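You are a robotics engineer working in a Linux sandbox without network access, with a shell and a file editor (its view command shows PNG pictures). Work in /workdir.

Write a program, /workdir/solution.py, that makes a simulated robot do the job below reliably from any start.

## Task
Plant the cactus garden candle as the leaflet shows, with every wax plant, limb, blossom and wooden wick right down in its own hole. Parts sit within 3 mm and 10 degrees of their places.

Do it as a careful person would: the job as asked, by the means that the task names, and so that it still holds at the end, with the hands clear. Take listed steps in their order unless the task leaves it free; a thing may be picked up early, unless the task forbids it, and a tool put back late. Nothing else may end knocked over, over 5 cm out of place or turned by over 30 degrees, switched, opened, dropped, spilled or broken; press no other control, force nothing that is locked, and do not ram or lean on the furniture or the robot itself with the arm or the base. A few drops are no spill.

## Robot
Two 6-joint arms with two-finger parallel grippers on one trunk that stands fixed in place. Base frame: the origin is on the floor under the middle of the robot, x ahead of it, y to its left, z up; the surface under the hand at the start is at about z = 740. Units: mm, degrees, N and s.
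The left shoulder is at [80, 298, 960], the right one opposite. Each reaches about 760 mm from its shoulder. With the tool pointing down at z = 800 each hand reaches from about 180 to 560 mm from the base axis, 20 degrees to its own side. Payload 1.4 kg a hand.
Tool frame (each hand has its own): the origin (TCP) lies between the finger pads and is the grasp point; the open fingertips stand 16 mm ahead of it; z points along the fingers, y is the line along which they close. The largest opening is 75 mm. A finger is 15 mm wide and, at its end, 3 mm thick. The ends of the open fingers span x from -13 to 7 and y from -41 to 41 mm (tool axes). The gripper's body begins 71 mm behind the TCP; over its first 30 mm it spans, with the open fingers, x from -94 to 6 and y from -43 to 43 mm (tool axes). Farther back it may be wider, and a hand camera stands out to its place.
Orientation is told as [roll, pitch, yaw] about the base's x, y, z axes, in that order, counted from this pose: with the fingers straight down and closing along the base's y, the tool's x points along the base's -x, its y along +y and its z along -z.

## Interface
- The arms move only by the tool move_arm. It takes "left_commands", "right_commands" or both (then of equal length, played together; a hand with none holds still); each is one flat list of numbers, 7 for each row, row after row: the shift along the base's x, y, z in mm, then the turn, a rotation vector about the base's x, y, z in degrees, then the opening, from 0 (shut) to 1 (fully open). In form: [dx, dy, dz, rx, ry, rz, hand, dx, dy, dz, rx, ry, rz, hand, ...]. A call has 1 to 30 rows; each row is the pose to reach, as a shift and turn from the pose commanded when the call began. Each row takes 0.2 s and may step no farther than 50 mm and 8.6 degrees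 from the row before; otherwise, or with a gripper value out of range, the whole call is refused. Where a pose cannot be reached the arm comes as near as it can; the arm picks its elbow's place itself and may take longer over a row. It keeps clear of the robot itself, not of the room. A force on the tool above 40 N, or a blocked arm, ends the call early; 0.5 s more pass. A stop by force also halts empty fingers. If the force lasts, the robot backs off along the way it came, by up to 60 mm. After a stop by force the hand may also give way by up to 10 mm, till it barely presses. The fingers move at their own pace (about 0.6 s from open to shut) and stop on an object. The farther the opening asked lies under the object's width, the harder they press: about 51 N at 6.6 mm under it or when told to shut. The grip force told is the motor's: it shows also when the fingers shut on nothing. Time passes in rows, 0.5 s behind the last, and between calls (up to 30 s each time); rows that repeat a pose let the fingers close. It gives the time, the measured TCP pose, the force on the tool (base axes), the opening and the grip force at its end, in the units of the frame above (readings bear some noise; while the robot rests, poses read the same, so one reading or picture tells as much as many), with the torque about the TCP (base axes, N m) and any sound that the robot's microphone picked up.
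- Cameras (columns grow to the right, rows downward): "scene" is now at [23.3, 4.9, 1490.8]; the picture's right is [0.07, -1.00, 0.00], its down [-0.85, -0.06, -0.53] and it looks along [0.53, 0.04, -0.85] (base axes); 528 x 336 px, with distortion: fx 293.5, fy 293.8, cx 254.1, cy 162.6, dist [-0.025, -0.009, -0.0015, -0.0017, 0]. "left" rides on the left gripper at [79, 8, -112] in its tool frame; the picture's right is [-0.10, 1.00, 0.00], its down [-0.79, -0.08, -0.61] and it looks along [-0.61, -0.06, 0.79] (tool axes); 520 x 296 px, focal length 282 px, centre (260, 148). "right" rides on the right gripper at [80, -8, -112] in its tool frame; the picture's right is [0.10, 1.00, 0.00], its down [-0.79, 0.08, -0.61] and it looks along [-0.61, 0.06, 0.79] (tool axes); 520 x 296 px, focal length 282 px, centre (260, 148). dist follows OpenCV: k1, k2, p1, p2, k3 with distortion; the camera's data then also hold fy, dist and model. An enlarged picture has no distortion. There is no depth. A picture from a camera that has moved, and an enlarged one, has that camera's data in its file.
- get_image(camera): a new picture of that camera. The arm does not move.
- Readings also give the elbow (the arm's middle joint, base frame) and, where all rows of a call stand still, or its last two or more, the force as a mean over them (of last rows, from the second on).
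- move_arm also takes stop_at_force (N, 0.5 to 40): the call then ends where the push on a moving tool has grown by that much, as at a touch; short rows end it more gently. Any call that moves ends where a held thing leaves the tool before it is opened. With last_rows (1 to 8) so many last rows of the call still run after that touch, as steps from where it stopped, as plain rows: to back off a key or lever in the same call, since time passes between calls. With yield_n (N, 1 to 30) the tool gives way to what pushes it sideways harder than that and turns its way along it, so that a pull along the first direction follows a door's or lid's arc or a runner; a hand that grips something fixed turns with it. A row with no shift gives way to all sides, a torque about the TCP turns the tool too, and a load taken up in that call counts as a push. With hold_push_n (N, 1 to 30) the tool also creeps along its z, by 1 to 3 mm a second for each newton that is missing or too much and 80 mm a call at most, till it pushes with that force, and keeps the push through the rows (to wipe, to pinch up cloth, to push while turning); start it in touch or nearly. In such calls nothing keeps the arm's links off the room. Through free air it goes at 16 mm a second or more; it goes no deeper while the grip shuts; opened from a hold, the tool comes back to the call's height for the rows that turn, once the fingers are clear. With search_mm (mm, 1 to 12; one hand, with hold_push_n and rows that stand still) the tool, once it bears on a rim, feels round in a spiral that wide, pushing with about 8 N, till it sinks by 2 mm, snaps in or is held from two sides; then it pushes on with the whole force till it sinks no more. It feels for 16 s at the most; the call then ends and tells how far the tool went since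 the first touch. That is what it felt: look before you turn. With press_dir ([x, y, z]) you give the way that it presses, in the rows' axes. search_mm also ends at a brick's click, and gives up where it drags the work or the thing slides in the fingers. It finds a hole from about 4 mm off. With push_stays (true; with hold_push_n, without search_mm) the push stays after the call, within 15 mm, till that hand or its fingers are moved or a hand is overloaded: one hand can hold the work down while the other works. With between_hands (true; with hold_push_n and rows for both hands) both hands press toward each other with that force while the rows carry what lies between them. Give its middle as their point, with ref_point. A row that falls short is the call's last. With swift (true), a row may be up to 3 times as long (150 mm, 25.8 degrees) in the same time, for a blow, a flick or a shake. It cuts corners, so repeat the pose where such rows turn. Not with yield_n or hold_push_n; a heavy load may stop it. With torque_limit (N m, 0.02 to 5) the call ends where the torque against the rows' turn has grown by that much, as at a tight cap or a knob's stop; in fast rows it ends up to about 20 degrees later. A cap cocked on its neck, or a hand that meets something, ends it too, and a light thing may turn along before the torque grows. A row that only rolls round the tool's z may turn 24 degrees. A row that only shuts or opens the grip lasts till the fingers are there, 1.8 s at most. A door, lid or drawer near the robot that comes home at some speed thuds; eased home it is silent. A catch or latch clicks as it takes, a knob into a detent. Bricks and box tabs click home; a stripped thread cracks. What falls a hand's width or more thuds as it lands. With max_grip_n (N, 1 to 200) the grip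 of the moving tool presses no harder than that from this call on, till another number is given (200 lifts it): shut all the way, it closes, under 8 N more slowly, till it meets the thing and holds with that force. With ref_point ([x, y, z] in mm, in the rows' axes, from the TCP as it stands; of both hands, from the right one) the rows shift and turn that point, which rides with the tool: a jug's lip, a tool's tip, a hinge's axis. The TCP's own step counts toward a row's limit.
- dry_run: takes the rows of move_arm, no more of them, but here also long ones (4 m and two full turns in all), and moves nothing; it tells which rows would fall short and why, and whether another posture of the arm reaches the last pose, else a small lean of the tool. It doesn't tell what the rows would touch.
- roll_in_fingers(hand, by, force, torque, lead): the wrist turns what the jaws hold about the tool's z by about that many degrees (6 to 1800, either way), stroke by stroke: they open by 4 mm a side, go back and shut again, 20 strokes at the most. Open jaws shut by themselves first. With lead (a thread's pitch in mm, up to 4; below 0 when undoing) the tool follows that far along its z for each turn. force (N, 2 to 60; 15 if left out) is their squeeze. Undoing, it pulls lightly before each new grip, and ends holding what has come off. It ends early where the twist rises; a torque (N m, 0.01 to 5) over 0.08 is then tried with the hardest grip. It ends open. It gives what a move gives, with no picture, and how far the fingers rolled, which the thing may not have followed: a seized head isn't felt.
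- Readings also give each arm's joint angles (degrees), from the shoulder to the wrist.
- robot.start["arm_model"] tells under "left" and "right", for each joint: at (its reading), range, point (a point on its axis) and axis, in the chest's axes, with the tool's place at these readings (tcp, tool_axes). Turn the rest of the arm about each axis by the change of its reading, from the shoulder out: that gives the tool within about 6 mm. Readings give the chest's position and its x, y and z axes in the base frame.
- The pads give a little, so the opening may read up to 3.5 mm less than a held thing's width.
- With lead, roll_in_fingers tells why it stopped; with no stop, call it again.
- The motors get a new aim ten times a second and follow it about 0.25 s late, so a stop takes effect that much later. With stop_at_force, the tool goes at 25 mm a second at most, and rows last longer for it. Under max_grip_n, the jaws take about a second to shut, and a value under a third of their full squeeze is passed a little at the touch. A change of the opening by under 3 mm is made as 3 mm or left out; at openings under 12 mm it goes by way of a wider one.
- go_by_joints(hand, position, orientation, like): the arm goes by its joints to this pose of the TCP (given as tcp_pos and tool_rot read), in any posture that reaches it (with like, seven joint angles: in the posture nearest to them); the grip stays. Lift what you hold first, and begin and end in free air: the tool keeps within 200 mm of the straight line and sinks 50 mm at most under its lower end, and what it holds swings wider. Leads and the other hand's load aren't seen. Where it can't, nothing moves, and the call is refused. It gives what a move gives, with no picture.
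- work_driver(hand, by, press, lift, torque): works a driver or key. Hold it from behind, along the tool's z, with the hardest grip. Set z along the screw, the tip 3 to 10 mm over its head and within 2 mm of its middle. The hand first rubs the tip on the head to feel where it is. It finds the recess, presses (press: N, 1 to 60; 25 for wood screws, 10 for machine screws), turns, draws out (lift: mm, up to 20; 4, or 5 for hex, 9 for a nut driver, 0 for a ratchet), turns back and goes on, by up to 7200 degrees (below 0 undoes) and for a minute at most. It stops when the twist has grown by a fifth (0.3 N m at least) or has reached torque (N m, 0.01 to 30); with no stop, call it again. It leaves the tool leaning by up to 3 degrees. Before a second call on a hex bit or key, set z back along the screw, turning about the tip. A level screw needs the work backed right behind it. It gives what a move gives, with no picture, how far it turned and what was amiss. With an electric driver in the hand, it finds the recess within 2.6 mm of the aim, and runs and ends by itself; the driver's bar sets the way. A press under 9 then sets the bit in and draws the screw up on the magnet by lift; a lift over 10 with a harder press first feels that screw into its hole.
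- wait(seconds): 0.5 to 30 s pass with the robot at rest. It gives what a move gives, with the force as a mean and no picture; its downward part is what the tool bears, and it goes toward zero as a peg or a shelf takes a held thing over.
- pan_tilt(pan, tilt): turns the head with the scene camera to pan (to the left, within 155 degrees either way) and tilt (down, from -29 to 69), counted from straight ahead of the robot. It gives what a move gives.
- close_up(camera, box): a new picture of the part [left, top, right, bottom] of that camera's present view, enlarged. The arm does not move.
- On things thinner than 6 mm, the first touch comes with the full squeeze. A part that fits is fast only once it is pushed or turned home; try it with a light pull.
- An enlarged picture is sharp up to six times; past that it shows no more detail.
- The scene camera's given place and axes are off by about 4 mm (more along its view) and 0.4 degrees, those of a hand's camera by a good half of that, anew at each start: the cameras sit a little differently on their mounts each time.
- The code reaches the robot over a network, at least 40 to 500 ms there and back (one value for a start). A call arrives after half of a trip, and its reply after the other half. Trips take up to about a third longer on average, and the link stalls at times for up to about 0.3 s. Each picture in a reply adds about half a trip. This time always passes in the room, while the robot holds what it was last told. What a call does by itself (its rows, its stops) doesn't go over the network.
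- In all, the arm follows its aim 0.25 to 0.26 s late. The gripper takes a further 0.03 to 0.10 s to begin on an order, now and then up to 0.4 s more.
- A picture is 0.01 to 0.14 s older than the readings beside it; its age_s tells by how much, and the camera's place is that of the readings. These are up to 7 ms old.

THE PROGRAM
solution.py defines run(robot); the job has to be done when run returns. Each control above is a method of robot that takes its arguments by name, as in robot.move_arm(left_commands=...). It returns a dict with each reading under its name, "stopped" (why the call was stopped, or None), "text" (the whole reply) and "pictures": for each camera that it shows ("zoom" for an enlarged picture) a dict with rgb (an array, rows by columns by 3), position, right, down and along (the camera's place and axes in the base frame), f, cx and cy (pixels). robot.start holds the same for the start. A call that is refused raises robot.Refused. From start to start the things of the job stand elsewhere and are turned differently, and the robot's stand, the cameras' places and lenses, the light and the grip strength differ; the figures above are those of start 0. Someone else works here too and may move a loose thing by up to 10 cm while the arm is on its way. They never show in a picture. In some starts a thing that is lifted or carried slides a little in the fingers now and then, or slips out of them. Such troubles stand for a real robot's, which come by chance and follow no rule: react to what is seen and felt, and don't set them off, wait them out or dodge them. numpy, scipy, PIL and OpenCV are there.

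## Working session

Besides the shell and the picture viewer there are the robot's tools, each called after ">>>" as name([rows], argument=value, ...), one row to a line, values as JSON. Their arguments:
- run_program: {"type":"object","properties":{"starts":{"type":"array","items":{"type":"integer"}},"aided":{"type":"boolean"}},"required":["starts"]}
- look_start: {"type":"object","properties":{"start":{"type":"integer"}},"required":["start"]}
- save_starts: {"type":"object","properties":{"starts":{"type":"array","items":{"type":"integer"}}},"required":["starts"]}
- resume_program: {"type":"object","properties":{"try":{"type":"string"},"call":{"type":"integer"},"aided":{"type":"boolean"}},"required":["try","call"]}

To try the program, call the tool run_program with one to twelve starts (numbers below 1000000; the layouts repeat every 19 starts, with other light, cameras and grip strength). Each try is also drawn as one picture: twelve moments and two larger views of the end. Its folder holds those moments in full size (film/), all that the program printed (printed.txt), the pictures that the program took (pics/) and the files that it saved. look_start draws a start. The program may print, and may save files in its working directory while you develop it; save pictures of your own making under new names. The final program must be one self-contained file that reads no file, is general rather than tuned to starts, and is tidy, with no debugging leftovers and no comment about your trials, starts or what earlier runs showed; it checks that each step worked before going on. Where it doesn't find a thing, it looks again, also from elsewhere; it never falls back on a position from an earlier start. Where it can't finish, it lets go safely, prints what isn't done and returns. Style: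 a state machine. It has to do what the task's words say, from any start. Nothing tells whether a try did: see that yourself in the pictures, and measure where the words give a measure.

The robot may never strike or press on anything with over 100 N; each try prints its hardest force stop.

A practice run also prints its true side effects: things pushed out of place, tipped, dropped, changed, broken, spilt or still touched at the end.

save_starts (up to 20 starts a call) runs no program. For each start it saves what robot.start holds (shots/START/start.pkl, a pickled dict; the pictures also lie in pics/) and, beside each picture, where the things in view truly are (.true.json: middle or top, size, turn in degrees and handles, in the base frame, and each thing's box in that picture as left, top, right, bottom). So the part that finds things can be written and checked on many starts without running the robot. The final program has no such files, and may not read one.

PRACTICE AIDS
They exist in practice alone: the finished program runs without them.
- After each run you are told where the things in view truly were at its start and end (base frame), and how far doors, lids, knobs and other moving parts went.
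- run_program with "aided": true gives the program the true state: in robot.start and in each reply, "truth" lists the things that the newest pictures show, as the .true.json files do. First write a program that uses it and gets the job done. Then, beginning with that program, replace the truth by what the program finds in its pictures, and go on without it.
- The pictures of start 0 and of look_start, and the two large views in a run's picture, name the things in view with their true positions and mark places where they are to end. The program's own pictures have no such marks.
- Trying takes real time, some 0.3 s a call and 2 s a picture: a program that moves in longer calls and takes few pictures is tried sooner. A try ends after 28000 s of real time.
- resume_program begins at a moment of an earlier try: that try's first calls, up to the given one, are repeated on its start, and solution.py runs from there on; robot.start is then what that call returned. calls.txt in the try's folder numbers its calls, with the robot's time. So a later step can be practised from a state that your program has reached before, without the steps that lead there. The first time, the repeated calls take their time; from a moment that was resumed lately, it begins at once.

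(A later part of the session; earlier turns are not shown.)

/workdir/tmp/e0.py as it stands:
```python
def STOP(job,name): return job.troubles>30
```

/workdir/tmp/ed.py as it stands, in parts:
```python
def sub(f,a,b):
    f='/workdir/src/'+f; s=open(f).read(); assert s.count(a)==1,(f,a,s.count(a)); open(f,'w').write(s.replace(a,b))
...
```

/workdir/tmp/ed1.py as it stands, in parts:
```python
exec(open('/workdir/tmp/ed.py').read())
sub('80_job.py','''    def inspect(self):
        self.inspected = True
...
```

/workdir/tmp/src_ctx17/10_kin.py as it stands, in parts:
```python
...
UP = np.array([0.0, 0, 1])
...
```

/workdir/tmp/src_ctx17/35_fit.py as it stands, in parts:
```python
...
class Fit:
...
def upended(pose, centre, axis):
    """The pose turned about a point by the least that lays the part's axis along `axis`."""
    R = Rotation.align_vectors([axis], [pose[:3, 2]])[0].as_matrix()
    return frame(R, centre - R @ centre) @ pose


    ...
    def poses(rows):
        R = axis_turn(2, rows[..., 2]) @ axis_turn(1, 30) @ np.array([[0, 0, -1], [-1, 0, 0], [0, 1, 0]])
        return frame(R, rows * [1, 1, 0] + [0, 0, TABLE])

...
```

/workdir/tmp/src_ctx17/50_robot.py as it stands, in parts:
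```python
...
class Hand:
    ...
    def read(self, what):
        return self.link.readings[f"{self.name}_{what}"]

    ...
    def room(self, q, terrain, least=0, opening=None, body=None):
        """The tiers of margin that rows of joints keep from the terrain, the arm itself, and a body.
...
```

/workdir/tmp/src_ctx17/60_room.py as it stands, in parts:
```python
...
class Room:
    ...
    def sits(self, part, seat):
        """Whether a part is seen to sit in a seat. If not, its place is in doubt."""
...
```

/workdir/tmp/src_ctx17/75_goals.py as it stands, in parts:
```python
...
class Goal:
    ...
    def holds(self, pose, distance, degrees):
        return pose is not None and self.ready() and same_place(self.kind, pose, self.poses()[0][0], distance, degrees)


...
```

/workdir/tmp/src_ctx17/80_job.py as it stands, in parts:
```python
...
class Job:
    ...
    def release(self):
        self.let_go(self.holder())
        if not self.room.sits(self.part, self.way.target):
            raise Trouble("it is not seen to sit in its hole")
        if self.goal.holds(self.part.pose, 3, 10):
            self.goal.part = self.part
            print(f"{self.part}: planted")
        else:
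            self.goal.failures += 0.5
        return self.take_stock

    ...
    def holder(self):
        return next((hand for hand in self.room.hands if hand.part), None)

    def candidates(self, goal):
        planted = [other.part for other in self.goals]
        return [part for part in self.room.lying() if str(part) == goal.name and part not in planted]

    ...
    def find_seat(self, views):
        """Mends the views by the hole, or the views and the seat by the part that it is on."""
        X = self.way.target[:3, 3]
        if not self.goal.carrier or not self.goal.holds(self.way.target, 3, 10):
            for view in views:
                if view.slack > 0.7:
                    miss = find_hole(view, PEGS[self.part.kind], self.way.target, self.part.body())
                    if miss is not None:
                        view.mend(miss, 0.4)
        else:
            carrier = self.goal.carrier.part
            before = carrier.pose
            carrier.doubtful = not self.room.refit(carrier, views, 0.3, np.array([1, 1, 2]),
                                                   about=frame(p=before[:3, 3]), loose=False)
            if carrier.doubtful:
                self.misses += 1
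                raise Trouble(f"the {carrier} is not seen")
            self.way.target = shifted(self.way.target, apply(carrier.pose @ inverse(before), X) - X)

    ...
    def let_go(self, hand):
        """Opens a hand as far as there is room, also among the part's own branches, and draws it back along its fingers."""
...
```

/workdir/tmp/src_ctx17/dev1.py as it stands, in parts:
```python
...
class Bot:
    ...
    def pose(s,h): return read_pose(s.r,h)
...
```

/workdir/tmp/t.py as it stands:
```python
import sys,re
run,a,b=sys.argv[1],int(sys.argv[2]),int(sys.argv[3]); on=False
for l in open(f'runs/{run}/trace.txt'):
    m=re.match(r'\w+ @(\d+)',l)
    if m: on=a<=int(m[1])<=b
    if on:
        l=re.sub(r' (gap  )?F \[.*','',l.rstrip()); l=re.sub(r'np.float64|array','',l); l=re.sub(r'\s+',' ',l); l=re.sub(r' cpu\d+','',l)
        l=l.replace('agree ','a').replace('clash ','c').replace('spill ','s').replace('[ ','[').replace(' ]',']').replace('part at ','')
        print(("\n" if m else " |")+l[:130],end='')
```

View /workdir/tmp/o.png

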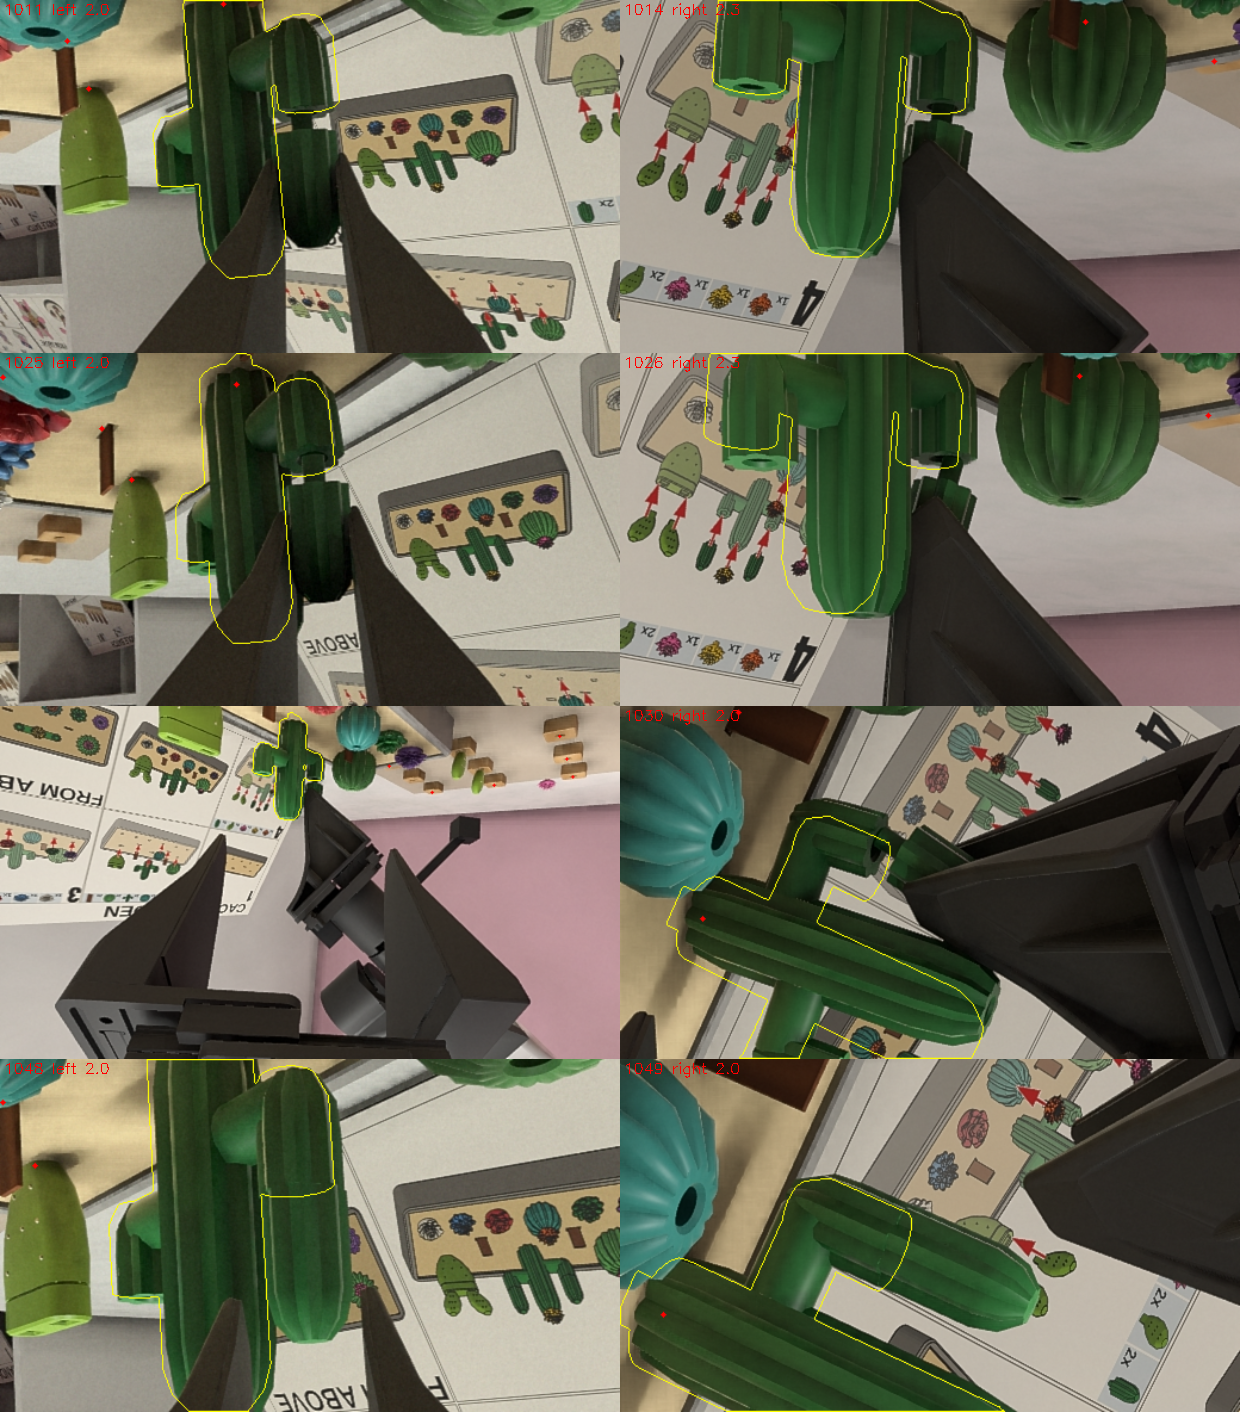

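```bash
cd /workdir && python - <<'E'
exec(open('/workdir/tmp/ed.py').read())
sub('80_job.py','''        self.let_go(self.holder())
        if not self.room.sits(self.part, self.way.target):
''','''        """A carrier that leant under the hand stands upright again once that is off."""
        self.let_go(self.holder())
        seat, carrier = self.way.target, self.carrier()
        if carrier:
            carrier.pose = upended(carrier.pose, carrier.pose[:3, 3], UP)
            seat = self.goal.poses()[0][0]
        if not self.room.sits(self.part, seat):
''')
sub('80_job.py','''    def candidates(self, goal):
''','''    def carrier(self):
        """The part that the seat ahead is on, or None if that is in the trough or in a stand."""
        return self.goal.carrier.part if self.goal.carrier and self.goal.holds(self.way.target, 3, 10) else None

    def candidates(self, goal):
''')
sub('80_job.py','''        X = self.way.target[:3, 3]
        if not self.goal.carrier or not self.goal.holds(self.way.target, 3, 10):
''','''        X, carrier = self.way.target[:3, 3], self.carrier()
        if not carrier:
''')
sub('80_job.py','''            carrier = self.goal.carrier.part
            before = carrier.pose
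''','''            before = carrier.pose
''')
E
grep -n "SYMMETRY *=" -A3 src/25_shapes.py; python tmp/t.py 071_start162 815 945 | cut -c1-210
```

```text
83:SYMMETRY = {kind: 36 for kind in SOLIDS} | {"trunk": 1, "small pad": 1, "large pad": 2, "wick": 2}
84-SPINS = {count: frame(axis_turn(2, np.arange(count) * 360 / count)) for count in (1, 2, 36)}
85-SIZES = {kind: np.linalg.norm(np.ptp(np.vstack([solid.corners for solid in solids]), axis=0))
86-         for kind, solids in SOLIDS.items()}

release @815 t1131 | refit#55 blue plump rosette True a0.87 c0.01 s0.00 moved [-0. 0.1 0.1] [-1. 1.1 1.3] l(0.4)[0.1 0.] r(0.3)[0. 0.]
take_stock @820 t1136 | holes 11.0 shift 0.2
choose @828 t1149
pick @828 t1149 white pale rosette right cost 2.1 lean 19 w 31 at [-210. -258. 756.] tilt 27 | r creep [1.1 -0.2 0.9] | refit#56 white pale rosette True FAR a0.83 c0.00 s0.00 moved [-0.4 3.9 1.4] [1.5 1.8 -0.1]
check_hold @840 t1174 | closed right 28.2 17.6 | refit#57 white pale rosette True a0.59 c0.00 s0.00 moved [0.2 0.4 0.7] [0.9 -0.1 0.3] r(0.4)[-0.1 0.1]
plan_on @843 t1174
line_up @843 t1174 cost 2.7 lean 20 to [-34. -114. 783.] | r creep [1.7 -0.5 2.7] | refit#58 white pale rosette True a0.28 c0.00 s0.01 moved [0.6 -3.4 0.] [2.5 -4.6 0.1] l(0.4)[0.1 0.1] r(2.0)[1.6 0.7] s(1.0)[1
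insert @855 t1186 | r creep [-0.6 0.5 2.1] | press 1.5 0 [-0.1 -0.4 8.8] | press 0.8 2.5 [0.4 -0.2 9.2] | press 0.8 4 [0.4 -2. 9.6] | press 1.0 5.5 [-0.4 -1.2 8.8] | press 0.5 0 [-0.4 -1.3 9.] | withdraw True 4
recover @864 t1222
check_hold @865 t1223 | closed right 28.2 17.0 | refit#59 white pale rosette True a0.37 c0.00 s0.01 moved [-3.1 1.5 -1.] [0.3 0.3 -0.1] l(0.3)[-0.1 0.1] r(1.3)[-1.1 1.8] s(1.0)[-
plan_on @869 t1223
line_up @869 t1223 cost 4.4 lean 21 to [-34. -114. 783.] | r creep [-0.3 0.8 -1.6] | refit#60 white pale rosette True a0.26 c0.00 s0.00 moved [-1.7 -2.4 0.] [0.3 -0.6 0.] l(0.3)[0. 0.] r(2.0)[0.4 1.7] s(1.0)[0.
insert @881 t1236 | r creep [0.3 0.8 1.4] | press 1.5 0 [0.2 -0.8 9.4] | press 0.8 2.5 [-0.3 0.8 9.4] | press 0.8 4 [0.6 -0.5 9.7] | press 1.0 5.5 [0.4 -1. 9.4] | press 0.5 0 [-0.4 -1.6 10.4] | withdraw True 5 
recover @889 t1267
check_hold @890 t1269 | closed right 28.1 16.6 | refit#61 white pale rosette True a0.37 c0.00 s0.00 moved [-1. 0.1 -0.9] [1. -1.1 -0.] l(0.5)[-0.5 -0.1] r(1.3)[-0.2 2.] s(1.0)[1.
plan_on @894 t1269
line_up @894 t1269 cost 7.0 lean 13 to [-55. -200. 763.] | r creep [0.7 1.8 1.3] | refit#62 white pale rosette True a0.29 c0.00 s0.00 moved [4.2 -0.4 -2.4] [0.4 -5.7 0.2] l(0.4)[0.1 -0.1] r(0.4)[-0. -0.1] s(0.4
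insert @906 t1280 | r creep [0.6 0.3 1.8] | press 1.5 0 [-0.3 0.3 9.2] | press 0.8 2.5 [-0. -1.1 8.9] | press 0.8 4 [0.2 -0.6 8.7] | press 1.0 5.5 [0.9 -2.3 7.7] | press 0.5 0 [0.7 -1.6 4.8] | refit#63 white pa
recover @919 t1317
check_hold @920 t1319 | closed right 28.1 16.3 | refit#64 white pale rosette True a0.43 c0.00 s0.00 moved [1.2 0.1 -0.3] [0.3 -2.7 0.1] l(0.3)[0.1 -0.] r(0.4)[-0. -0.1] s(1.0)[-0
plan_on @924 t1319
line_up @924 t1319 cost 5.1 lean 6 to [-34. -114. 783.] | r creep [0.6 -0.4 3.] | refit#65 white pale rosette True a0.21 c0.00 s0.00 moved [-3.3 -4.1 1.] [-0.7 0.4 -0.1] l(0.4)[0.4 0.3] r(2.0)[-3.2 -1.8] l(0.5)
insert @941 t1348 | r creep [1. 0.4 3.] | r creep [1.3 0.6 2.2] | r creep [0.1 -1.2 -2.9] | press 1.5 0 [0.4 -0.5 3.5] | press 1.5 0 [0.6 -0.5 2.8] | press 1.5 0 [0.6 -0.5 2.8] | press 1.5 2 [1. -0.8 3.3] | pre
```

```bash
cd /workdir && export OMP_NUM_THREADS=1 && grep -n "refit#\(5[6-9]\|6[0-7]\) " runs/071_start162/trace.txt | cut -c1-200; python tmp/f.py 071_start162 - 58 60 62 65
```

```text
315:   refit#56 white pale rosette True FAR agree 0.83 clash 0.00 spill 0.00 moved [-0.4  3.9  1.4] [ 1.5  1.8 -0.1] r(0.4)[-0.   0.1]
322:   refit#57 white pale rosette True agree 0.59 clash 0.00 spill 0.00 moved [0.2 0.4 0.7] [ 0.9 -0.1  0.3] r(0.4)[-0.1  0.1]
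326:   refit#58 white pale rosette True agree 0.28 clash 0.00 spill 0.01 moved [ 0.6 -3.4  0. ] [ 2.5 -4.6  0.1] l(0.4)[0.1 0.1] r(2.0)[1.6 0.7] s(1.0)[1.4 1.3] l(0.4)[ 0.  -0.3]
339:   refit#59 white pale rosette True agree 0.37 clash 0.00 spill 0.01 moved [-3.1  1.5 -1. ] [ 0.3  0.3 -0.1] l(0.3)[-0.1  0.1] r(1.3)[-1.1  1.8] s(1.0)[-0.7  1.3]
343:   refit#60 white pale rosette True agree 0.26 clash 0.00 spill 0.00 moved [-1.7 -2.4  0. ] [ 0.3 -0.6  0. ] l(0.3)[0. 0.] r(2.0)[0.4 1.7] s(1.0)[0.7 0.8] l(0.4)[0. 0.]
356:   refit#61 white pale rosette True agree 0.37 clash 0.00 spill 0.00 moved [-1.   0.1 -0.9] [ 1.  -1.1 -0. ] l(0.5)[-0.5 -0.1] r(1.3)[-0.2  2. ] s(1.0)[ 1.5 -0.2]
360:   refit#62 white pale rosette True agree 0.29 clash 0.00 spill 0.00 moved [ 4.2 -0.4 -2.4] [ 0.4 -5.7  0.2] l(0.4)[ 0.1 -0.1] r(0.4)[-0.  -0.1] s(0.4)[ 0.1 -0.1] l(0.4)[ 0.1 -0.1]
368:   refit#63 white pale rosette True agree 0.35 clash 0.00 spill 0.00 moved [-0.3 -0.4  0.2] [ 0.  -0.5  0. ] l(0.3)[0. 0.] r(0.4)[-0. -0.] s(1.0)[0.4 0.1]
374:   refit#64 white pale rosette True agree 0.43 clash 0.00 spill 0.00 moved [ 1.2  0.1 -0.3] [ 0.3 -2.7  0.1] l(0.3)[ 0.1 -0. ] r(0.4)[-0.  -0.1] s(1.0)[-0.1 -0. ]
378:   refit#65 white pale rosette True agree 0.21 clash 0.00 spill 0.00 moved [-3.3 -4.1  1. ] [-0.7  0.4 -0.1] l(0.4)[0.4 0.3] r(2.0)[-3.2 -1.8] l(0.5)[ 0.4 -0.3]
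389:   refit#66 white pale rosette True agree 0.18 clash 0.00 spill 0.00 moved [-0.1  0.6  0.3] [-0.1 -0.   0. ] l(0.5)[0. 0.] r(0.4)[-0.1  0.1]
391:   refit#67 white pale rosette True agree 0.48 clash 0.00 spill 0.01 moved [0.2 0.1 0.3] [-0.2  0.1  0. ] l(0.5)[0. 0.] r(0.4)[-0.2 -0. ] s(1.0)[0.2 0.1]
```

View /workdir/tmp/o.png

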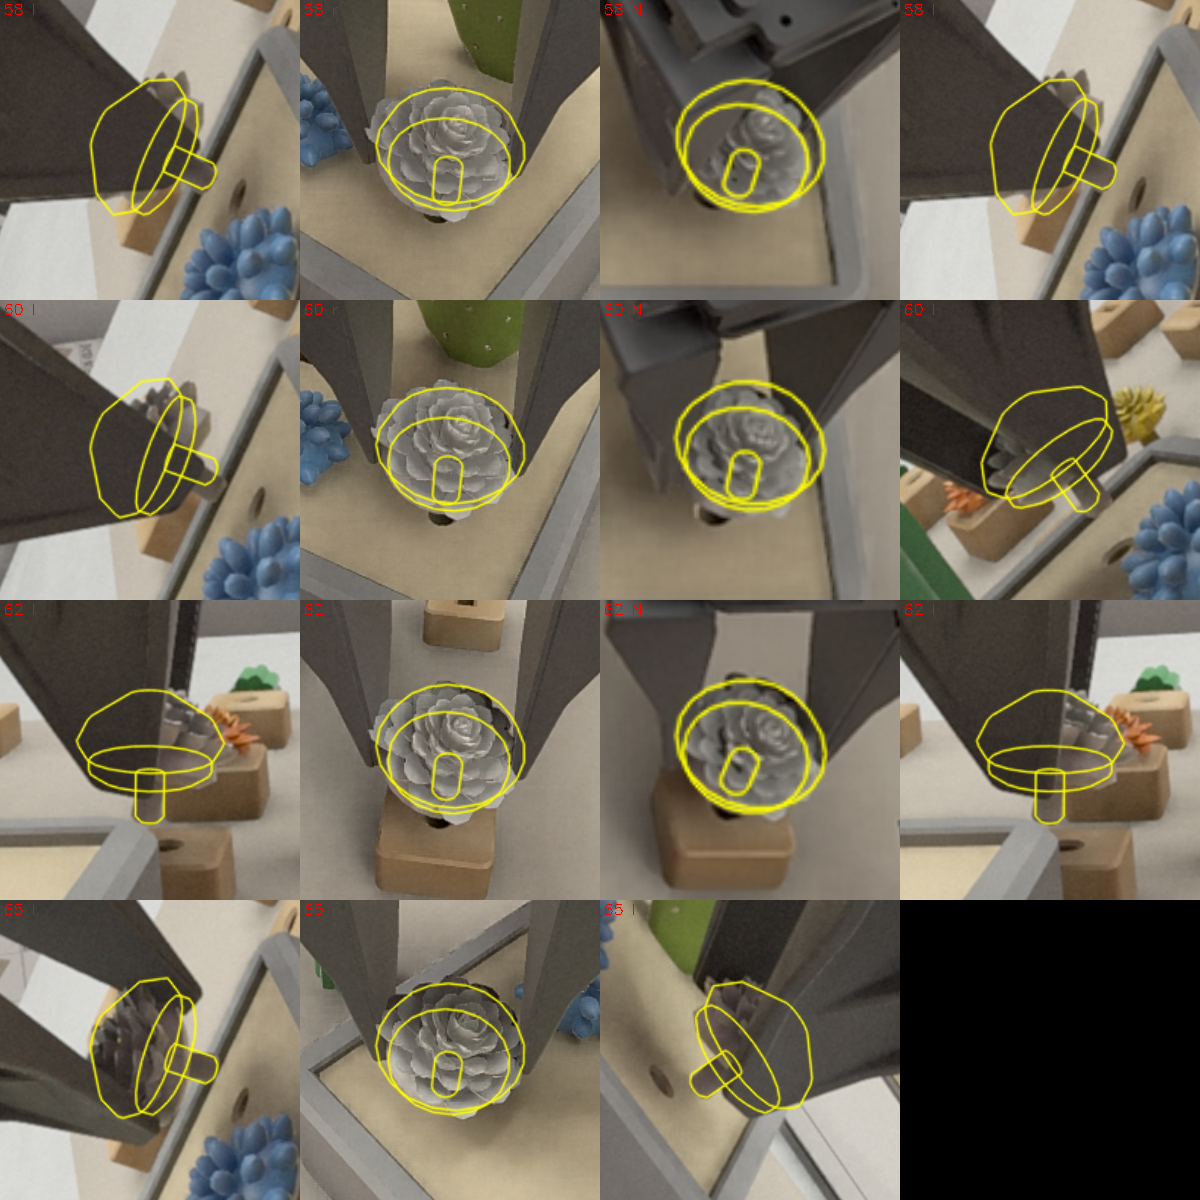

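```bash
cd /workdir && sh build.sh src/dev3.py src/dev4.py tmp/e0.py && python -c "import ast;ast.parse(open('solution.py').read())" && df -h . | tail -1 && du -sh runs
```

```text
/dev/vda        252G   33G   49G  40% /
31G	runs
```

>>> run_program(starts=[166,167,168,169,170,171,172,173])

```text
start 166: the program ran to its end; ended at 1918 s after 1463 calls; force stops 0; side effects: none; picture: runs/072_start166/film.png
truly, at the start (base frame, mm): large barrel cactus middle [683.0, 195.0, 771.0], turned -112.0 degrees; tall cactus trunk middle [442.0, 220.0, 764.0], turned 78.0 degrees; small barrel cactus middle [620.0, 330.0, 767.0], turned -165.0 degrees; large cactus pad middle [653.0, -220.0, 785.0], turned 0.0 degrees; cactus arm middle [598.0, -381.0, 769.0], turned 75.0 degrees; cactus arm middle [604.0, -294.0, 757.0], turned 88.0 degrees; small cactus pad middle [558.0, 175.0, 774.0], turned -90.0 degrees; small cactus pad middle [558.0, 250.0, 774.0], turned -90.0 degrees; pink blossom middle [565.0, 384.0, 751.0], turned -154.0 degrees; yellow blossom middle [532.0, -209.0, 760.0], turned 66.0 degrees; orange blossom middle [542.0, -260.0, 760.0], turned -66.0 degrees; purple rosette middle [418.0, -140.0, 763.0], turned -150.0 degrees; green rosette middle [488.0, 26.0, 762.0], turned -40.0 degrees; red rosette middle [554.0, 283.0, 763.0], turned -114.0 degrees; blue rosette middle [498.0, 371.0, 762.0], turned 17.0 degrees; white rosette middle [474.0, -76.0, 762.0], turned -87.0 degrees
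truly, at the end (base frame, mm): large barrel cactus middle [639.0, 78.0, 797.0], turned -121.0 degrees; tall cactus trunk middle [643.0, -15.0, 822.0], turned -91.0 degrees; small barrel cactus middle [581.0, 0.0, 792.0], turned 149.0 degrees; large cactus pad middle [643.0, -114.0, 805.0], turned -91.0 degrees; cactus arm middle [644.0, 17.0, 836.0], turned 45.0 degrees; cactus arm middle [643.0, -47.0, 848.0], turned 124.0 degrees; small cactus pad middle [642.0, -132.0, 847.0], turned -91.0 degrees; small cactus pad middle [643.0, -95.0, 847.0], turned 89.0 degrees; pink blossom middle [639.0, 78.0, 823.0], turned 174.0 degrees; yellow blossom middle [643.0, -15.0, 872.0], turned 96.0 degrees; orange blossom middle [581.0, 1.0, 813.0], turned -45.0 degrees; purple rosette middle [578.0, 92.0, 788.0], turned -139.0 degrees; green rosette middle [578.0, 48.0, 787.0], turned -38.0 degrees; red rosette middle [579.0, -47.0, 788.0], turned 136.0 degrees; blue rosette middle [579.0, -91.0, 787.0], turned -13.0 degrees; white rosette middle [579.0, -134.0, 787.0], turned -60.0 degrees
lime small pad insert it has not gone into its hole @ 1167
planted 18 missing [] real 1994 cpu 161 mem 459

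start 167: the program ran to its end; ended at 1953 s after 1466 calls; force stops 0; side effects: none; picture: runs/072_start167/film.png
truly, at the start (base frame, mm): large barrel cactus middle [753.0, 126.0, 763.0], turned 128.0 degrees; tall cactus trunk middle [392.0, 255.0, 765.0], turned -84.0 degrees; small barrel cactus middle [603.0, 230.0, 772.0], turned -90.0 degrees; large cactus pad middle [603.0, -320.0, 785.0], turned 0.0 degrees; cactus arm middle [476.0, -365.0, 769.0], turned 63.0 degrees; cactus arm middle [616.0, -516.0, 769.0], turned 29.0 degrees; small cactus pad middle [508.0, 75.0, 774.0], turned -90.0 degrees; small cactus pad middle [508.0, 150.0, 774.0], turned -90.0 degrees; pink blossom middle [556.0, 176.0, 760.0], turned -21.0 degrees; yellow blossom middle [456.0, -277.0, 760.0], turned 135.0 degrees; orange blossom middle [548.0, -387.0, 760.0], turned 111.0 degrees; purple rosette middle [673.0, -494.0, 754.0], turned 148.0 degrees; green rosette middle [555.0, 286.0, 753.0], turned -16.0 degrees; red rosette middle [466.0, 173.0, 763.0], turned -161.0 degrees; blue rosette middle [337.0, 46.0, 753.0], turned 15.0 degrees; white rosette middle [378.0, -381.0, 762.0], turned 174.0 degrees
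truly, at the end (base frame, mm): large barrel cactus middle [589.0, -22.0, 797.0], turned -42.0 degrees; tall cactus trunk middle [593.0, -115.0, 822.0], turned -93.0 degrees; small barrel cactus middle [531.0, -100.0, 792.0], turned -109.0 degrees; large cactus pad middle [593.0, -214.0, 805.0], turned -87.0 degrees; cactus arm middle [592.0, -147.0, 848.0], turned 122.0 degrees; cactus arm middle [595.0, -83.0, 836.0], turned 30.0 degrees; small cactus pad middle [594.0, -232.0, 847.0], turned -85.0 degrees; small cactus pad middle [592.0, -196.0, 847.0], turned 93.0 degrees; pink blossom middle [590.0, -22.0, 823.0], turned -42.0 degrees; yellow blossom middle [593.0, -116.0, 872.0], turned 140.0 degrees; orange blossom middle [530.0, -100.0, 813.0], turned 156.0 degrees; purple rosette middle [529.0, -8.0, 788.0], turned 173.0 degrees; green rosette middle [529.0, -52.0, 787.0], turned -55.0 degrees; red rosette middle [529.0, -148.0, 788.0], turned 172.0 degrees; blue rosette middle [529.0, -191.0, 787.0], turned 34.0 degrees; white rosette middle [529.0, -234.0, 787.0], turned 139.0 degrees
BUG hts), np.zeros(3)
                             ~~~~~~~~~^^^^^^^^^
    return _nx.concatenate(arrs, 0, dtype=dtype, casting=casting)
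           ~~~~~~~~~~~~~~~^^^^^^^^^^^^^^^^^^^^^^^^^^^^^^^^^^^^^^^
ValueError: need at least one array to concatenate

green large barrel pick need at least one array to concatenate @ 270
planted 18 missing [] real 2043 cpu 193 mem 468

start 168: the program ran to its end; ended at 1788 s after 1303 calls; force stops 0; side effects: none; picture: runs/072_start168/film.png
truly, at the start (base frame, mm): large barrel cactus middle [645.0, 271.0, 772.0], turned 89.0 degrees; tall cactus trunk middle [434.0, 121.0, 762.0], turned -4.0 degrees; small barrel cactus middle [660.0, 378.0, 767.0], turned 145.0 degrees; large cactus pad middle [603.0, -170.0, 785.0], turned 0.0 degrees; cactus arm middle [549.0, -288.0, 769.0], turned -101.0 degrees; cactus arm middle [574.0, -354.0, 769.0], turned 106.0 degrees; small cactus pad middle [508.0, 225.0, 774.0], turned -90.0 degrees; small cactus pad middle [508.0, 300.0, 774.0], turned -90.0 degrees; pink blossom middle [468.0, 404.0, 760.0], turned -33.0 degrees; yellow blossom middle [447.0, -221.0, 760.0], turned 107.0 degrees; orange blossom middle [475.0, -267.0, 760.0], turned -22.0 degrees; purple rosette middle [335.0, -349.0, 754.0], turned -70.0 degrees; green rosette middle [411.0, 63.0, 762.0], turned 14.0 degrees; red rosette middle [335.0, 373.0, 754.0], turned -139.0 degrees; blue rosette middle [441.0, 288.0, 760.0], turned 137.0 degrees; white rosette middle [472.0, -319.0, 762.0], turned -178.0 degrees
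truly, at the end (base frame, mm): large barrel cactus middle [589.0, 128.0, 797.0], turned 67.0 degrees; tall cactus trunk middle [593.0, 35.0, 822.0], turned -91.0 degrees; small barrel cactus middle [531.0, 51.0, 792.0], turned 102.0 degrees; large cactus pad middle [593.0, -64.0, 805.0], turned -90.0 degrees; cactus arm middle [592.0, 3.0, 848.0], turned -70.0 degrees; cactus arm middle [593.0, 67.0, 836.0], turned 84.0 degrees; small cactus pad middle [593.0, -82.0, 847.0], turned -88.0 degrees; small cactus pad middle [593.0, -46.0, 847.0], turned 90.0 degrees; pink blossom middle [588.0, 128.0, 823.0], turned -72.0 degrees; yellow blossom middle [593.0, 35.0, 872.0], turned 133.0 degrees; orange blossom middle [531.0, 50.0, 813.0], turned 9.0 degrees; purple rosette middle [529.0, 142.0, 788.0], turned 25.0 degrees; green rosette middle [529.0, 98.0, 787.0], turned 25.0 degrees; red rosette middle [529.0, 2.0, 788.0], turned -167.0 degrees; blue rosette middle [529.0, -41.0, 787.0], turned 137.0 degrees; white rosette middle [529.0, -84.0, 787.0], turned -128.0 degrees
planted 18 missing [] real 1776 cpu 152 mem 449

start 169: the program ran to its end; ended at 1986 s after 1383 calls; force stops 0; side effects: none; picture: runs/072_start169/film.png
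truly, at the start (base frame, mm): large barrel cactus middle [541.0, 158.0, 771.0], turned 21.0 degrees; tall cactus trunk middle [553.0, 205.0, 802.0], turned 0.0 degrees; small barrel cactus middle [508.0, 260.0, 767.0], turned 130.0 degrees; large cactus pad middle [553.0, -270.0, 785.0], turned 0.0 degrees; cactus arm middle [603.0, -113.0, 769.0], turned -10.0 degrees; small cactus pad middle [458.0, 125.0, 774.0], turned -90.0 degrees; small cactus pad middle [458.0, 200.0, 774.0], turned -90.0 degrees; pink blossom middle [418.0, 260.0, 760.0], turned -25.0 degrees; yellow blossom middle [410.0, -226.0, 760.0], turned 126.0 degrees; orange blossom middle [402.0, -328.0, 760.0], turned 176.0 degrees; purple rosette middle [341.0, -210.0, 763.0], turned 81.0 degrees; green rosette middle [457.0, 336.0, 753.0], turned 132.0 degrees; red rosette middle [287.0, 7.0, 754.0], turned 41.0 degrees; blue rosette middle [295.0, 278.0, 762.0], turned -65.0 degrees; white rosette middle [317.0, -96.0, 762.0], turned -5.0 degrees; wooden wick middle [363.0, -345.0, 769.0], turned -90.0 degrees
truly, at the end (base frame, mm): large barrel cactus middle [539.0, 28.0, 797.0], turned -38.0 degrees; tall cactus trunk middle [543.0, -65.0, 822.0], turned -90.0 degrees; small barrel cactus middle [481.0, -50.0, 792.0], turned 96.0 degrees; large cactus pad middle [543.0, -164.0, 805.0], turned -90.0 degrees; cactus arm middle [543.0, -97.0, 848.0], turned 10.0 degrees; cactus arm middle [543.0, -33.0, 836.0], turned 7.0 degrees; small cactus pad middle [543.0, -146.0, 847.0], turned 90.0 degrees; small cactus pad middle [543.0, -182.0, 847.0], turned -90.0 degrees; pink blossom middle [538.0, 28.0, 823.0], turned 121.0 degrees; yellow blossom middle [543.0, -65.0, 872.0], turned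 135.0 degrees; orange blossom middle [481.0, -50.0, 813.0], turned -127.0 degrees; purple rosette middle [479.0, 43.0, 788.0], turned 100.0 degrees; green rosette middle [479.0, -2.0, 787.0], turned 154.0 degrees; red rosette middle [479.0, -98.0, 788.0], turned 13.0 degrees; blue rosette middle [479.0, -141.0, 787.0], turned -120.0 degrees; white rosette middle [479.0, -184.0, 787.0], turned -87.0 degrees
green large barrel insert it has not gone into its hole @ 291
green arm pick it is not seen before the fingers @ 909
planted 18 missing [] real 2021 cpu 151 mem 459

start 170: the program ran to its end; ended at 1753 s after 1410 calls; force stops 0; side effects: none; picture: runs/072_start170/film.png
truly, at the start (base frame, mm): large barrel cactus middle [603.0, 180.0, 777.0], turned -90.0 degrees; tall cactus trunk middle [351.0, 363.0, 761.0], turned 75.0 degrees; small barrel cactus middle [577.0, 373.0, 767.0], turned 13.0 degrees; large cactus pad middle [603.0, -220.0, 785.0], turned 0.0 degrees; cactus arm middle [469.0, -250.0, 769.0], turned 121.0 degrees; cactus arm middle [313.0, -253.0, 748.0], turned 90.0 degrees; small cactus pad middle [508.0, 175.0, 774.0], turned -90.0 degrees; small cactus pad middle [508.0, 250.0, 774.0], turned -90.0 degrees; pink blossom middle [450.0, 389.0, 751.0], turned -22.0 degrees; yellow blossom middle [442.0, -138.0, 760.0], turned 8.0 degrees; orange blossom middle [448.0, -322.0, 760.0], turned -63.0 degrees; purple rosette middle [441.0, -76.0, 763.0], turned -57.0 degrees; green rosette middle [340.0, -53.0, 753.0], turned -58.0 degrees; red rosette middle [622.0, 303.0, 763.0], turned 136.0 degrees; blue rosette middle [613.0, 231.0, 760.0], turned -6.0 degrees; white rosette middle [458.0, -206.0,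 762.0], turned -15.0 degrees
truly, at the end (base frame, mm): large barrel cactus middle [589.0, 78.0, 797.0], turned -108.0 degrees; tall cactus trunk middle [593.0, -15.0, 822.0], turned -90.0 degrees; small barrel cactus middle [531.0, 0.0, 792.0], turned -29.0 degrees; large cactus pad middle [593.0, -114.0, 805.0], turned -90.0 degrees; cactus arm middle [593.0, 17.0, 836.0], turned 135.0 degrees; cactus arm middle [593.0, -47.0, 848.0], turned 154.0 degrees; small cactus pad middle [593.0, -132.0, 847.0], turned -90.0 degrees; small cactus pad middle [593.0, -96.0, 847.0], turned 91.0 degrees; pink blossom middle [589.0, 77.0, 823.0], turned -131.0 degrees; yellow blossom middle [593.0, -15.0, 872.0], turned 49.0 degrees; orange blossom middle [531.0, 0.0, 813.0], turned -27.0 degrees; purple rosette middle [529.0, 92.0, 788.0], turned -75.0 degrees; green rosette middle [529.0, 48.0, 787.0], turned -30.0 degrees; red rosette middle [529.0, -48.0, 788.0], turned 130.0 degrees; blue rosette middle [529.0, -91.0, 787.0], turned 55.0 degrees; white rosette middle [529.0, -134.0, 787.0], turned -71.0 degrees
planted 18 missing [] real 1822 cpu 163 mem 451

start 171: the program ran to its end; ended at 2682 s after 1671 calls; force stops 0; side effects: none; picture: runs/072_start171/film.png
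truly, at the start (base frame, mm): large barrel cactus middle [566.0, 277.0, 772.0], turned -113.0 degrees; tall cactus trunk middle [442.0, 317.0, 762.0], turned -179.0 degrees; large cactus pad middle [603.0, -120.0, 785.0], turned 0.0 degrees; cactus arm middle [373.0, -10.0, 769.0], turned -68.0 degrees; cactus arm middle [571.0, -229.0, 769.0], turned 14.0 degrees; small cactus pad middle [508.0, 275.0, 774.0], turned -90.0 degrees; small cactus pad middle [508.0, 350.0, 774.0], turned -90.0 degrees; pink blossom middle [471.0, 361.0, 760.0], turned 155.0 degrees; yellow blossom middle [483.0, -136.0, 760.0], turned 163.0 degrees; orange blossom middle [542.0, -162.0, 760.0], turned 151.0 degrees; purple rosette middle [360.0, -275.0, 763.0], turned 54.0 degrees; green rosette middle [419.0, 242.0, 762.0], turned 21.0 degrees; red rosette middle [336.0, 189.0, 754.0], turned 136.0 degrees; blue rosette middle [388.0, 403.0, 762.0], turned -4.0 degrees; white rosette middle [356.0, 80.0, 762.0], turned 33.0 degrees; wooden wick middle [413.0, -195.0, 769.0], turned -90.0 degrees
truly, at the end (base frame, mm): large barrel cactus middle [589.0, 178.0, 797.0], turned -123.0 degrees; tall cactus trunk middle [593.0, 85.0, 822.0], turned -90.0 degrees; small barrel cactus middle [531.0, 100.0, 792.0], turned 110.0 degrees; large cactus pad middle [593.0, -13.0, 805.0], turned -90.0 degrees; cactus arm middle [593.0, 117.0, 836.0], turned -60.0 degrees; cactus arm middle [593.0, 53.0, 848.0], turned 33.0 degrees; small cactus pad middle [593.0, 5.0, 847.0], turned 90.0 degrees; small cactus pad middle [593.0, -31.0, 847.0], turned -91.0 degrees; pink blossom middle [589.0, 178.0, 823.0], turned 143.0 degrees; yellow blossom middle [593.0, 85.0, 872.0], turned 137.0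 degrees; orange blossom middle [530.0, 101.0, 813.0], turned -5.0 degrees; purple rosette middle [529.0, 192.0, 788.0], turned 82.0 degrees; green rosette middle [529.0, 148.0, 787.0], turned 11.0 degrees; red rosette middle [529.0, 52.0, 788.0], turned 114.0 degrees; blue rosette middle [529.0, 9.0, 787.0], turned -46.0 degrees; white rosette middle [529.0, -33.0, 787.0], turned 19.0 degrees
lime large pad hand_over it is not seen before the fingers @ 403
lime small pad release it is not seen to sit in its hole @ 1188
lime small pad hand_over the left arm did not get through: stopped in row 5 (left hand): the held thing left the to @ 1298
lime small pad hand_over it is not seen before the fingers @ 1562
planted 18 missing [] real 2527 cpu 197 mem 443

start 172: the program ran to its end; ended at 2187 s after 1645 calls; force stops 0; side effects: none; picture: runs/072_start172/film.png
truly, at the start (base frame, mm): large barrel cactus middle [619.0, 114.0, 772.0], turned 89.0 degrees; tall cactus trunk middle [621.0, 225.0, 764.0], turned 0.0 degrees; small barrel cactus middle [590.0, 402.0, 759.0], turned 138.0 degrees; large cactus pad middle [653.0, -270.0, 785.0], turned 0.0 degrees; cactus arm middle [397.0, -313.0, 769.0], turned -81.0 degrees; cactus arm middle [603.0, -378.0, 769.0], turned -171.0 degrees; small cactus pad middle [558.0, 125.0, 774.0], turned -90.0 degrees; small cactus pad middle [558.0, 200.0, 774.0], turned -90.0 degrees; pink blossom middle [508.0, 231.0, 760.0], turned -109.0 degrees; yellow blossom middle [558.0, -270.0, 765.0], turned -90.0 degrees; orange blossom middle [519.0, -350.0, 760.0], turned 123.0 degrees; purple rosette middle [476.0, -218.0, 763.0], turned -139.0 degrees; green rosette middle [469.0, -71.0, 762.0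], turned -157.0 degrees; red rosette middle [470.0, 315.0, 763.0], turned -23.0 degrees; blue rosette middle [458.0, 88.0, 762.0], turned -88.0 degrees; white rosette middle [493.0, 33.0, 762.0], turned -71.0 degrees
truly, at the end (base frame, mm): large barrel cactus middle [639.0, 28.0, 797.0], turned 74.0 degrees; tall cactus trunk middle [643.0, -65.0, 822.0], turned -91.0 degrees; small barrel cactus middle [581.0, -50.0, 792.0], turned -136.0 degrees; large cactus pad middle [643.0, -164.0, 805.0], turned -89.0 degrees; cactus arm middle [644.0, -33.0, 836.0], turned -102.0 degrees; cactus arm middle [643.0, -97.0, 848.0], turned -140.0 degrees; small cactus pad middle [643.0, -146.0, 847.0], turned 91.0 degrees; small cactus pad middle [643.0, -182.0, 847.0], turned -89.0 degrees; pink blossom middle [640.0, 28.0, 823.0], turned -132.0 degrees; yellow blossom middle [643.0, -65.0, 872.0], turned -151.0 degrees; orange blossom middle [581.0, -50.0, 813.0], turned 165.0 degrees; purple rosette middle [579.0, 42.0, 788.0], turned -117.0 degrees; green rosette middle [579.0, -2.0, 787.0], turned -144.0 degrees; red rosette middle [579.0, -98.0, 788.0], turned -5.0 degrees; blue rosette middle [579.0, -141.0, 787.0], turned -111.0 degrees; white rosette middle [579.0, -184.0, 787.0], turned -72.0 degrees
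white pale rosette insert it has not gone into its hole @ 924
green arm insert it has not gone into its hole @ 1091
lime small pad hand_over the right arm did not get through: stopped in row 3 (right hand): the held thing left the  @ 1144
planted 18 missing [] real 2284 cpu 189 mem 444

start 173: the program ran to its end; ended at 1912 s after 1287 calls; force stops 0; side effects: none; picture: runs/072_start173/film.png
truly, at the start (base frame, mm): large barrel cactus middle [553.0, 280.0, 777.0], turned -90.0 degrees; tall cactus trunk middle [553.0, 355.0, 802.0], turned 0.0 degrees; small barrel cactus middle [566.0, 470.0, 767.0], turned -131.0 degrees; large cactus pad middle [553.0, -120.0, 785.0], turned 0.0 degrees; cactus arm middle [604.0, -150.0, 769.0], turned 155.0 degrees; cactus arm middle [419.0, -113.0, 769.0], turned 134.0 degrees; small cactus pad middle [458.0, 275.0, 774.0], turned -90.0 degrees; small cactus pad middle [458.0, 350.0, 774.0], turned -90.0 degrees; pink blossom middle [413.0, 401.0, 760.0], turned -36.0 degrees; yellow blossom middle [415.0, -170.0, 760.0], turned 177.0 degrees; orange blossom middle [508.0, -192.0, 760.0], turned 46.0 degrees; purple rosette middle [396.0, -53.0, 763.0], turned 121.0 degrees; green rosette middle [355.0, 379.0, 760.0], turned 18.0 degrees; red rosette middle [313.0, 475.0, 763.0], turned -75.0 degrees; blue rosette middle [301.0, 287.0, 762.0], turned 26.0 degrees; white rosette middle [289.0, -59.0, 753.0], turned 54.0 degrees
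truly, at the end (base frame, mm): large barrel cactus middle [538.0, 178.0, 797.0], turned -120.0 degrees; tall cactus trunk middle [543.0, 85.0, 822.0], turned -88.0 degrees; small barrel cactus middle [481.0, 100.0, 792.0], turned -156.0 degrees; large cactus pad middle [543.0, -14.0, 805.0], turned -90.0 degrees; cactus arm middle [544.0, 53.0, 848.0], turned 174.0 degrees; cactus arm middle [542.0, 117.0, 836.0], turned 112.0 degrees; small cactus pad middle [543.0, -32.0, 847.0], turned -89.0 degrees; small cactus pad middle [543.0, 5.0, 847.0], turned 90.0 degrees; pink blossom middle [538.0, 178.0, 823.0], turned -61.0 degrees; yellow blossom middle [542.0, 85.0, 872.0], turned -162.0 degrees; orange blossom middle [480.0, 100.0, 813.0], turned 46.0 degrees; purple rosette middle [479.0, 192.0, 788.0], turned 123.0 degrees; green rosette middle [479.0, 148.0, 787.0], turned 92.0 degrees; red rosette middle [479.0, 52.0, 788.0], turned 124.0 degrees; blue rosette middle [479.0, 9.0, 787.0], turned -112.0 degrees; white rosette middle [479.0, -34.0, 787.0], turned -40.0 degrees
orange blossom pick it is not seen before the fingers @ 1114
planted 18 missing [] real 1778 cpu 143 mem 448
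```

```bash
cd /workdir && export OMP_NUM_THREADS=1 && python tmp/s3.py 072 | cut -c1-600; grep -n -B14 -A24 "Traceback" runs/072_start167/trace.txt | cut -c1-200; python tmp/t.py 072_start171 1140 1215 | cut -c1-420
```

```text
072_start166 vain1 | pad/lime insert@1156: it has not gone into its h
072_start167 low green large barrel 0.66 | barrel/green pick@264: need at least one array to | barrel/green cost 15.7 | pad/lime cost 18.4
072_start168 pad/lime cost 18.8
072_start169 low green arm 0.46 | SHOW | barrel/green insert@280: it has not gone into its h | SHOW | arm/green pick@903: it is not seen before the  | found arm 1 off z757 m0.79 @910
072_start170 
072_start171 pad/lime hand_over@391: it is not seen before the  | pad/lime release@1175: it is not seen to sit in i | ?lime | found pad 328 off z789 m0.84 @1189 | pad/lime cost 26.6 | SET_DOWN | found pad 147 off z754 m0.98 @1264 | pad/lime cost 16.7 | pad/lime hand_over@1295: the held thing left the to | found pad 8 off z754 m0.98 @1301 | pad/lime cost 23.1 | pad/lime hand_over@1550: it is not seen before the 
072_start172 rosette/white insert@911: it has not gone into its h | arm/green insert@1080: it has not gone into its h | pad/lime cost 19.7 | pad/lime hand_over@1141: the held thing left the to | found pad 0 off z763 m1.01 @1147 | pad/lime cost 21.6
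072_start173 blossom/orange pick@1106: it is not seen before the  | ?orange | found blossom 54 off z761 m1.24 @1115
12-   identify lime [-42. 198. 761.] [('lime small pad', array([-55.3, 199.8, 763. ]), array([0.02, 0.01, 1.  ]), np.float64(1.02))]
13-   identify lime [-42. 274. 761.] [('lime small pad', array([-55.2, 274.8, 763. ]), array([0.01, 0.01, 1.  ]), np.float64(1.02))]
14-   identify purple [ 107. -370.  761.] [('purple leafy rosette', array([ 110.3, -373.9,  749. ]), array([-0.,  0.,  1.]), np.float64(1.02))]
15-   identify red [-93. 295. 761.] [('red rose', array([-97. , 293.2, 757. ]), array([0., 0., 1.]), np.float64(1.04))]
16-   identify blue [-229.  166.  761.] [('blue plump rosette', array([-226. ,  166.2,  749. ]), array([ 0., -0.,  1.]), np.float64(1.01))]
17-   identify pink [ -9. 296. 761.] [('pink blossom', array([ -6.4, 296.2, 757. ]), array([-0., -0.,  1.]), np.float64(1.03))]
18-   identify yellow [-108. -156.  761.] [('yellow blossom', array([-106.5, -157.4,  757. ]), array([-0.,  0.,  1.]), np.float64(1.0))]
19-   identify orange [ -14. -267.  761.] [('orange blossom', array([ -14.3, -267.4,  757. ]), array([-0.,  0.,  1.]), np.float64(1.0))]
20-   identify white [-185. -261.  761.] [('white pale rosette', array([-184.6, -262.4,  757. ]), array([-0.,  0.,  1.]), np.float64(1.02))]
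21-   identify brown [-150. -275.  773.] [('brown wick', array([-150. , -274.8,  762.6]), array([0., 0., 1.]), np.float64(0.82))]
22-   identify brown [-150. -350.  773.] [('brown wick', array([-150. , -350. ,  762.9]), array([0., 0., 1.]), np.float64(1.0))]
23-choose @264 t291 cpu71 
24-pick @264 t291 cpu80 green large barrel left cost 14.8 lean 46 w 50 at [203. 253. 763.] tilt 86
25-    l creep [ 0.3 -0.1 -0.5] gap  F [-2.0, -0.1, -0.1]
26:Traceback (most recent call last):
27-  File "solution.py", line 2820, in drive
28-    try: state=state()
29-               ~~~~~^^
30-  File "solution.py", line 2422, in pick
31-    self.seize(self.way.hand, self.way.grasp, self.way.width)
32-    ~~~~~~~~~~^^^^^^^^^^^^^^^^^^^^^^^^^^^^^^^^^^^^^^^^^^^^^^^
33-  File "solution.py", line 2623, in seize
34-    found = self.refit_held(views, 1.2, 2.5) if hand.other.part else room.refit(part, views, np.array([1, 1, 0.5]), 1.5)
35-                                                                     ~~~~~~~~~~^^^^^^^^^^^^^^^^^^^^^^^^^^^^^^^^^^^^^^^^^
36-  File "solution.py", line 2745, in refit
37-    del LAST[:]; ok=_refit(self,part,views,*a,**k); far=len(LAST)>1 and LAST[1].merit>LAST[0].merit+0.04; f=LAST[int(far)] if LAST else None
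38-                    ~~~~~~^^^^^^^^^^^^^^^^^^^^^^^^
39-  File "solution.py", line 1754, in refit
40-    fit = fit_part(part.kind, sights, part.pose, shift, turn, reach, about)
41-  File "solution.py", line 2740, in fit_part
42-    LAST.append(_fit_part(*a,**k)); del LAST[:-2]; return LAST[-1]
43-                ~~~~~~~~~^^^^^^^^
44-  File "solution.py", line 1012, in fit_part
45-    axis = rib_axis(sights, centre, BALLS[kind][1])
46-  File "solution.py", line 974, in rib_axis
47-    normals, weights, axis = np.vstack(normals), np.concatenate(weights), np.zeros(3)
48-                             ~~~~~~~~~^^^^^^^^^
50-    return _nx.concatenate(arrs, 0, dtype=dtype, casting=casting)

check_hold @1147 t1831 | closed left 21.8 20.1 | refit#97 lime small pad True a0.48 c0.00 s0.00 moved [0.3 -0.4 0.6] [0.7 -0.6 -0.3] l(0.4)[-0.1 0.1]
plan_on @1149 t1831
line_up @1149 t1831 cost 0.3 lean 53 to [30. -107. 835.] | l creep [1.7 -0.4 8.3] | refit#98 lime large pad True a0.72 c0.00 s0.00 moved [-0.1 0. -0.1] [0.3 -1.6 0.7] l(2.0)[0.3 2.4] r(0.6)[1. -0.4] | refit#99 lime large pad True a0.76 c0.00 s0.00 moved [0.1 -0. -0.1] [0.4 -0.8 -1.] l(0.5)[0.3 0.1] r(0.4)[-0.1 -0.2] r(0.5)[0.2 0 | refit#100 lime small pad True a0.26 c0.00 s0.00 moved [1.9 -0.7 0.9] [0.2 -2.1 -0.4] l(
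insert @1162 t1849 | l creep [0.4 1. -0.8] | l creep [-0.4 0.9 -3.] | l creep [-1. 0.4 -1.4] | press 1.5 0 [2.4 -3. 11.2] | press 0.8 2.5 [-0.8 -3.1 11.8] | press 0.8 4 [-1.9 -0.8 5.5] | press 1.5 0 [-0. -3.3 3.2] | press 1.5 0 [0.6 -4. 3.3] | press 0.5 0 [-0.4 -2.5 3.9] | refit#101 lime small pad True FAR a0.12 c0.00 s0.00 moved [5.5 -2.3 -1.5] [-1.8 -16.5 -5.3] l(1.0)[-0.1 -0.2] r(0.4)[-0. -0.]
release @1175 t1883 | refit#102 lime small pad False a0.06 c0.26 s0.00 moved [-0.4 -0.4 3.9] [0. -2.3 -1.] l(1.0)[-2.1 1.8] r(0.4)[0.2 0.1] | refit#103 lime small pad False a0.00 c0.15 s0.00 moved [-0. 1. -23.7] [-9.2 -1.7 -0.5] l(0.4)[0.1 -1.3] r(0.6)[0.1 -0.] | TROUBLE it is not seen to sit in its hole
recover @1188 t1897
take_stock @1189 t1901 | holes 12.0 shift 0.1 | identify lime [30. -106. 849.] [] | identify lime [-9. -128. 795.] [('lime small pad', ([5.6, -121.7, 788.6]), ([-0.98, -0.22, -0.01]), (0.84))]
```

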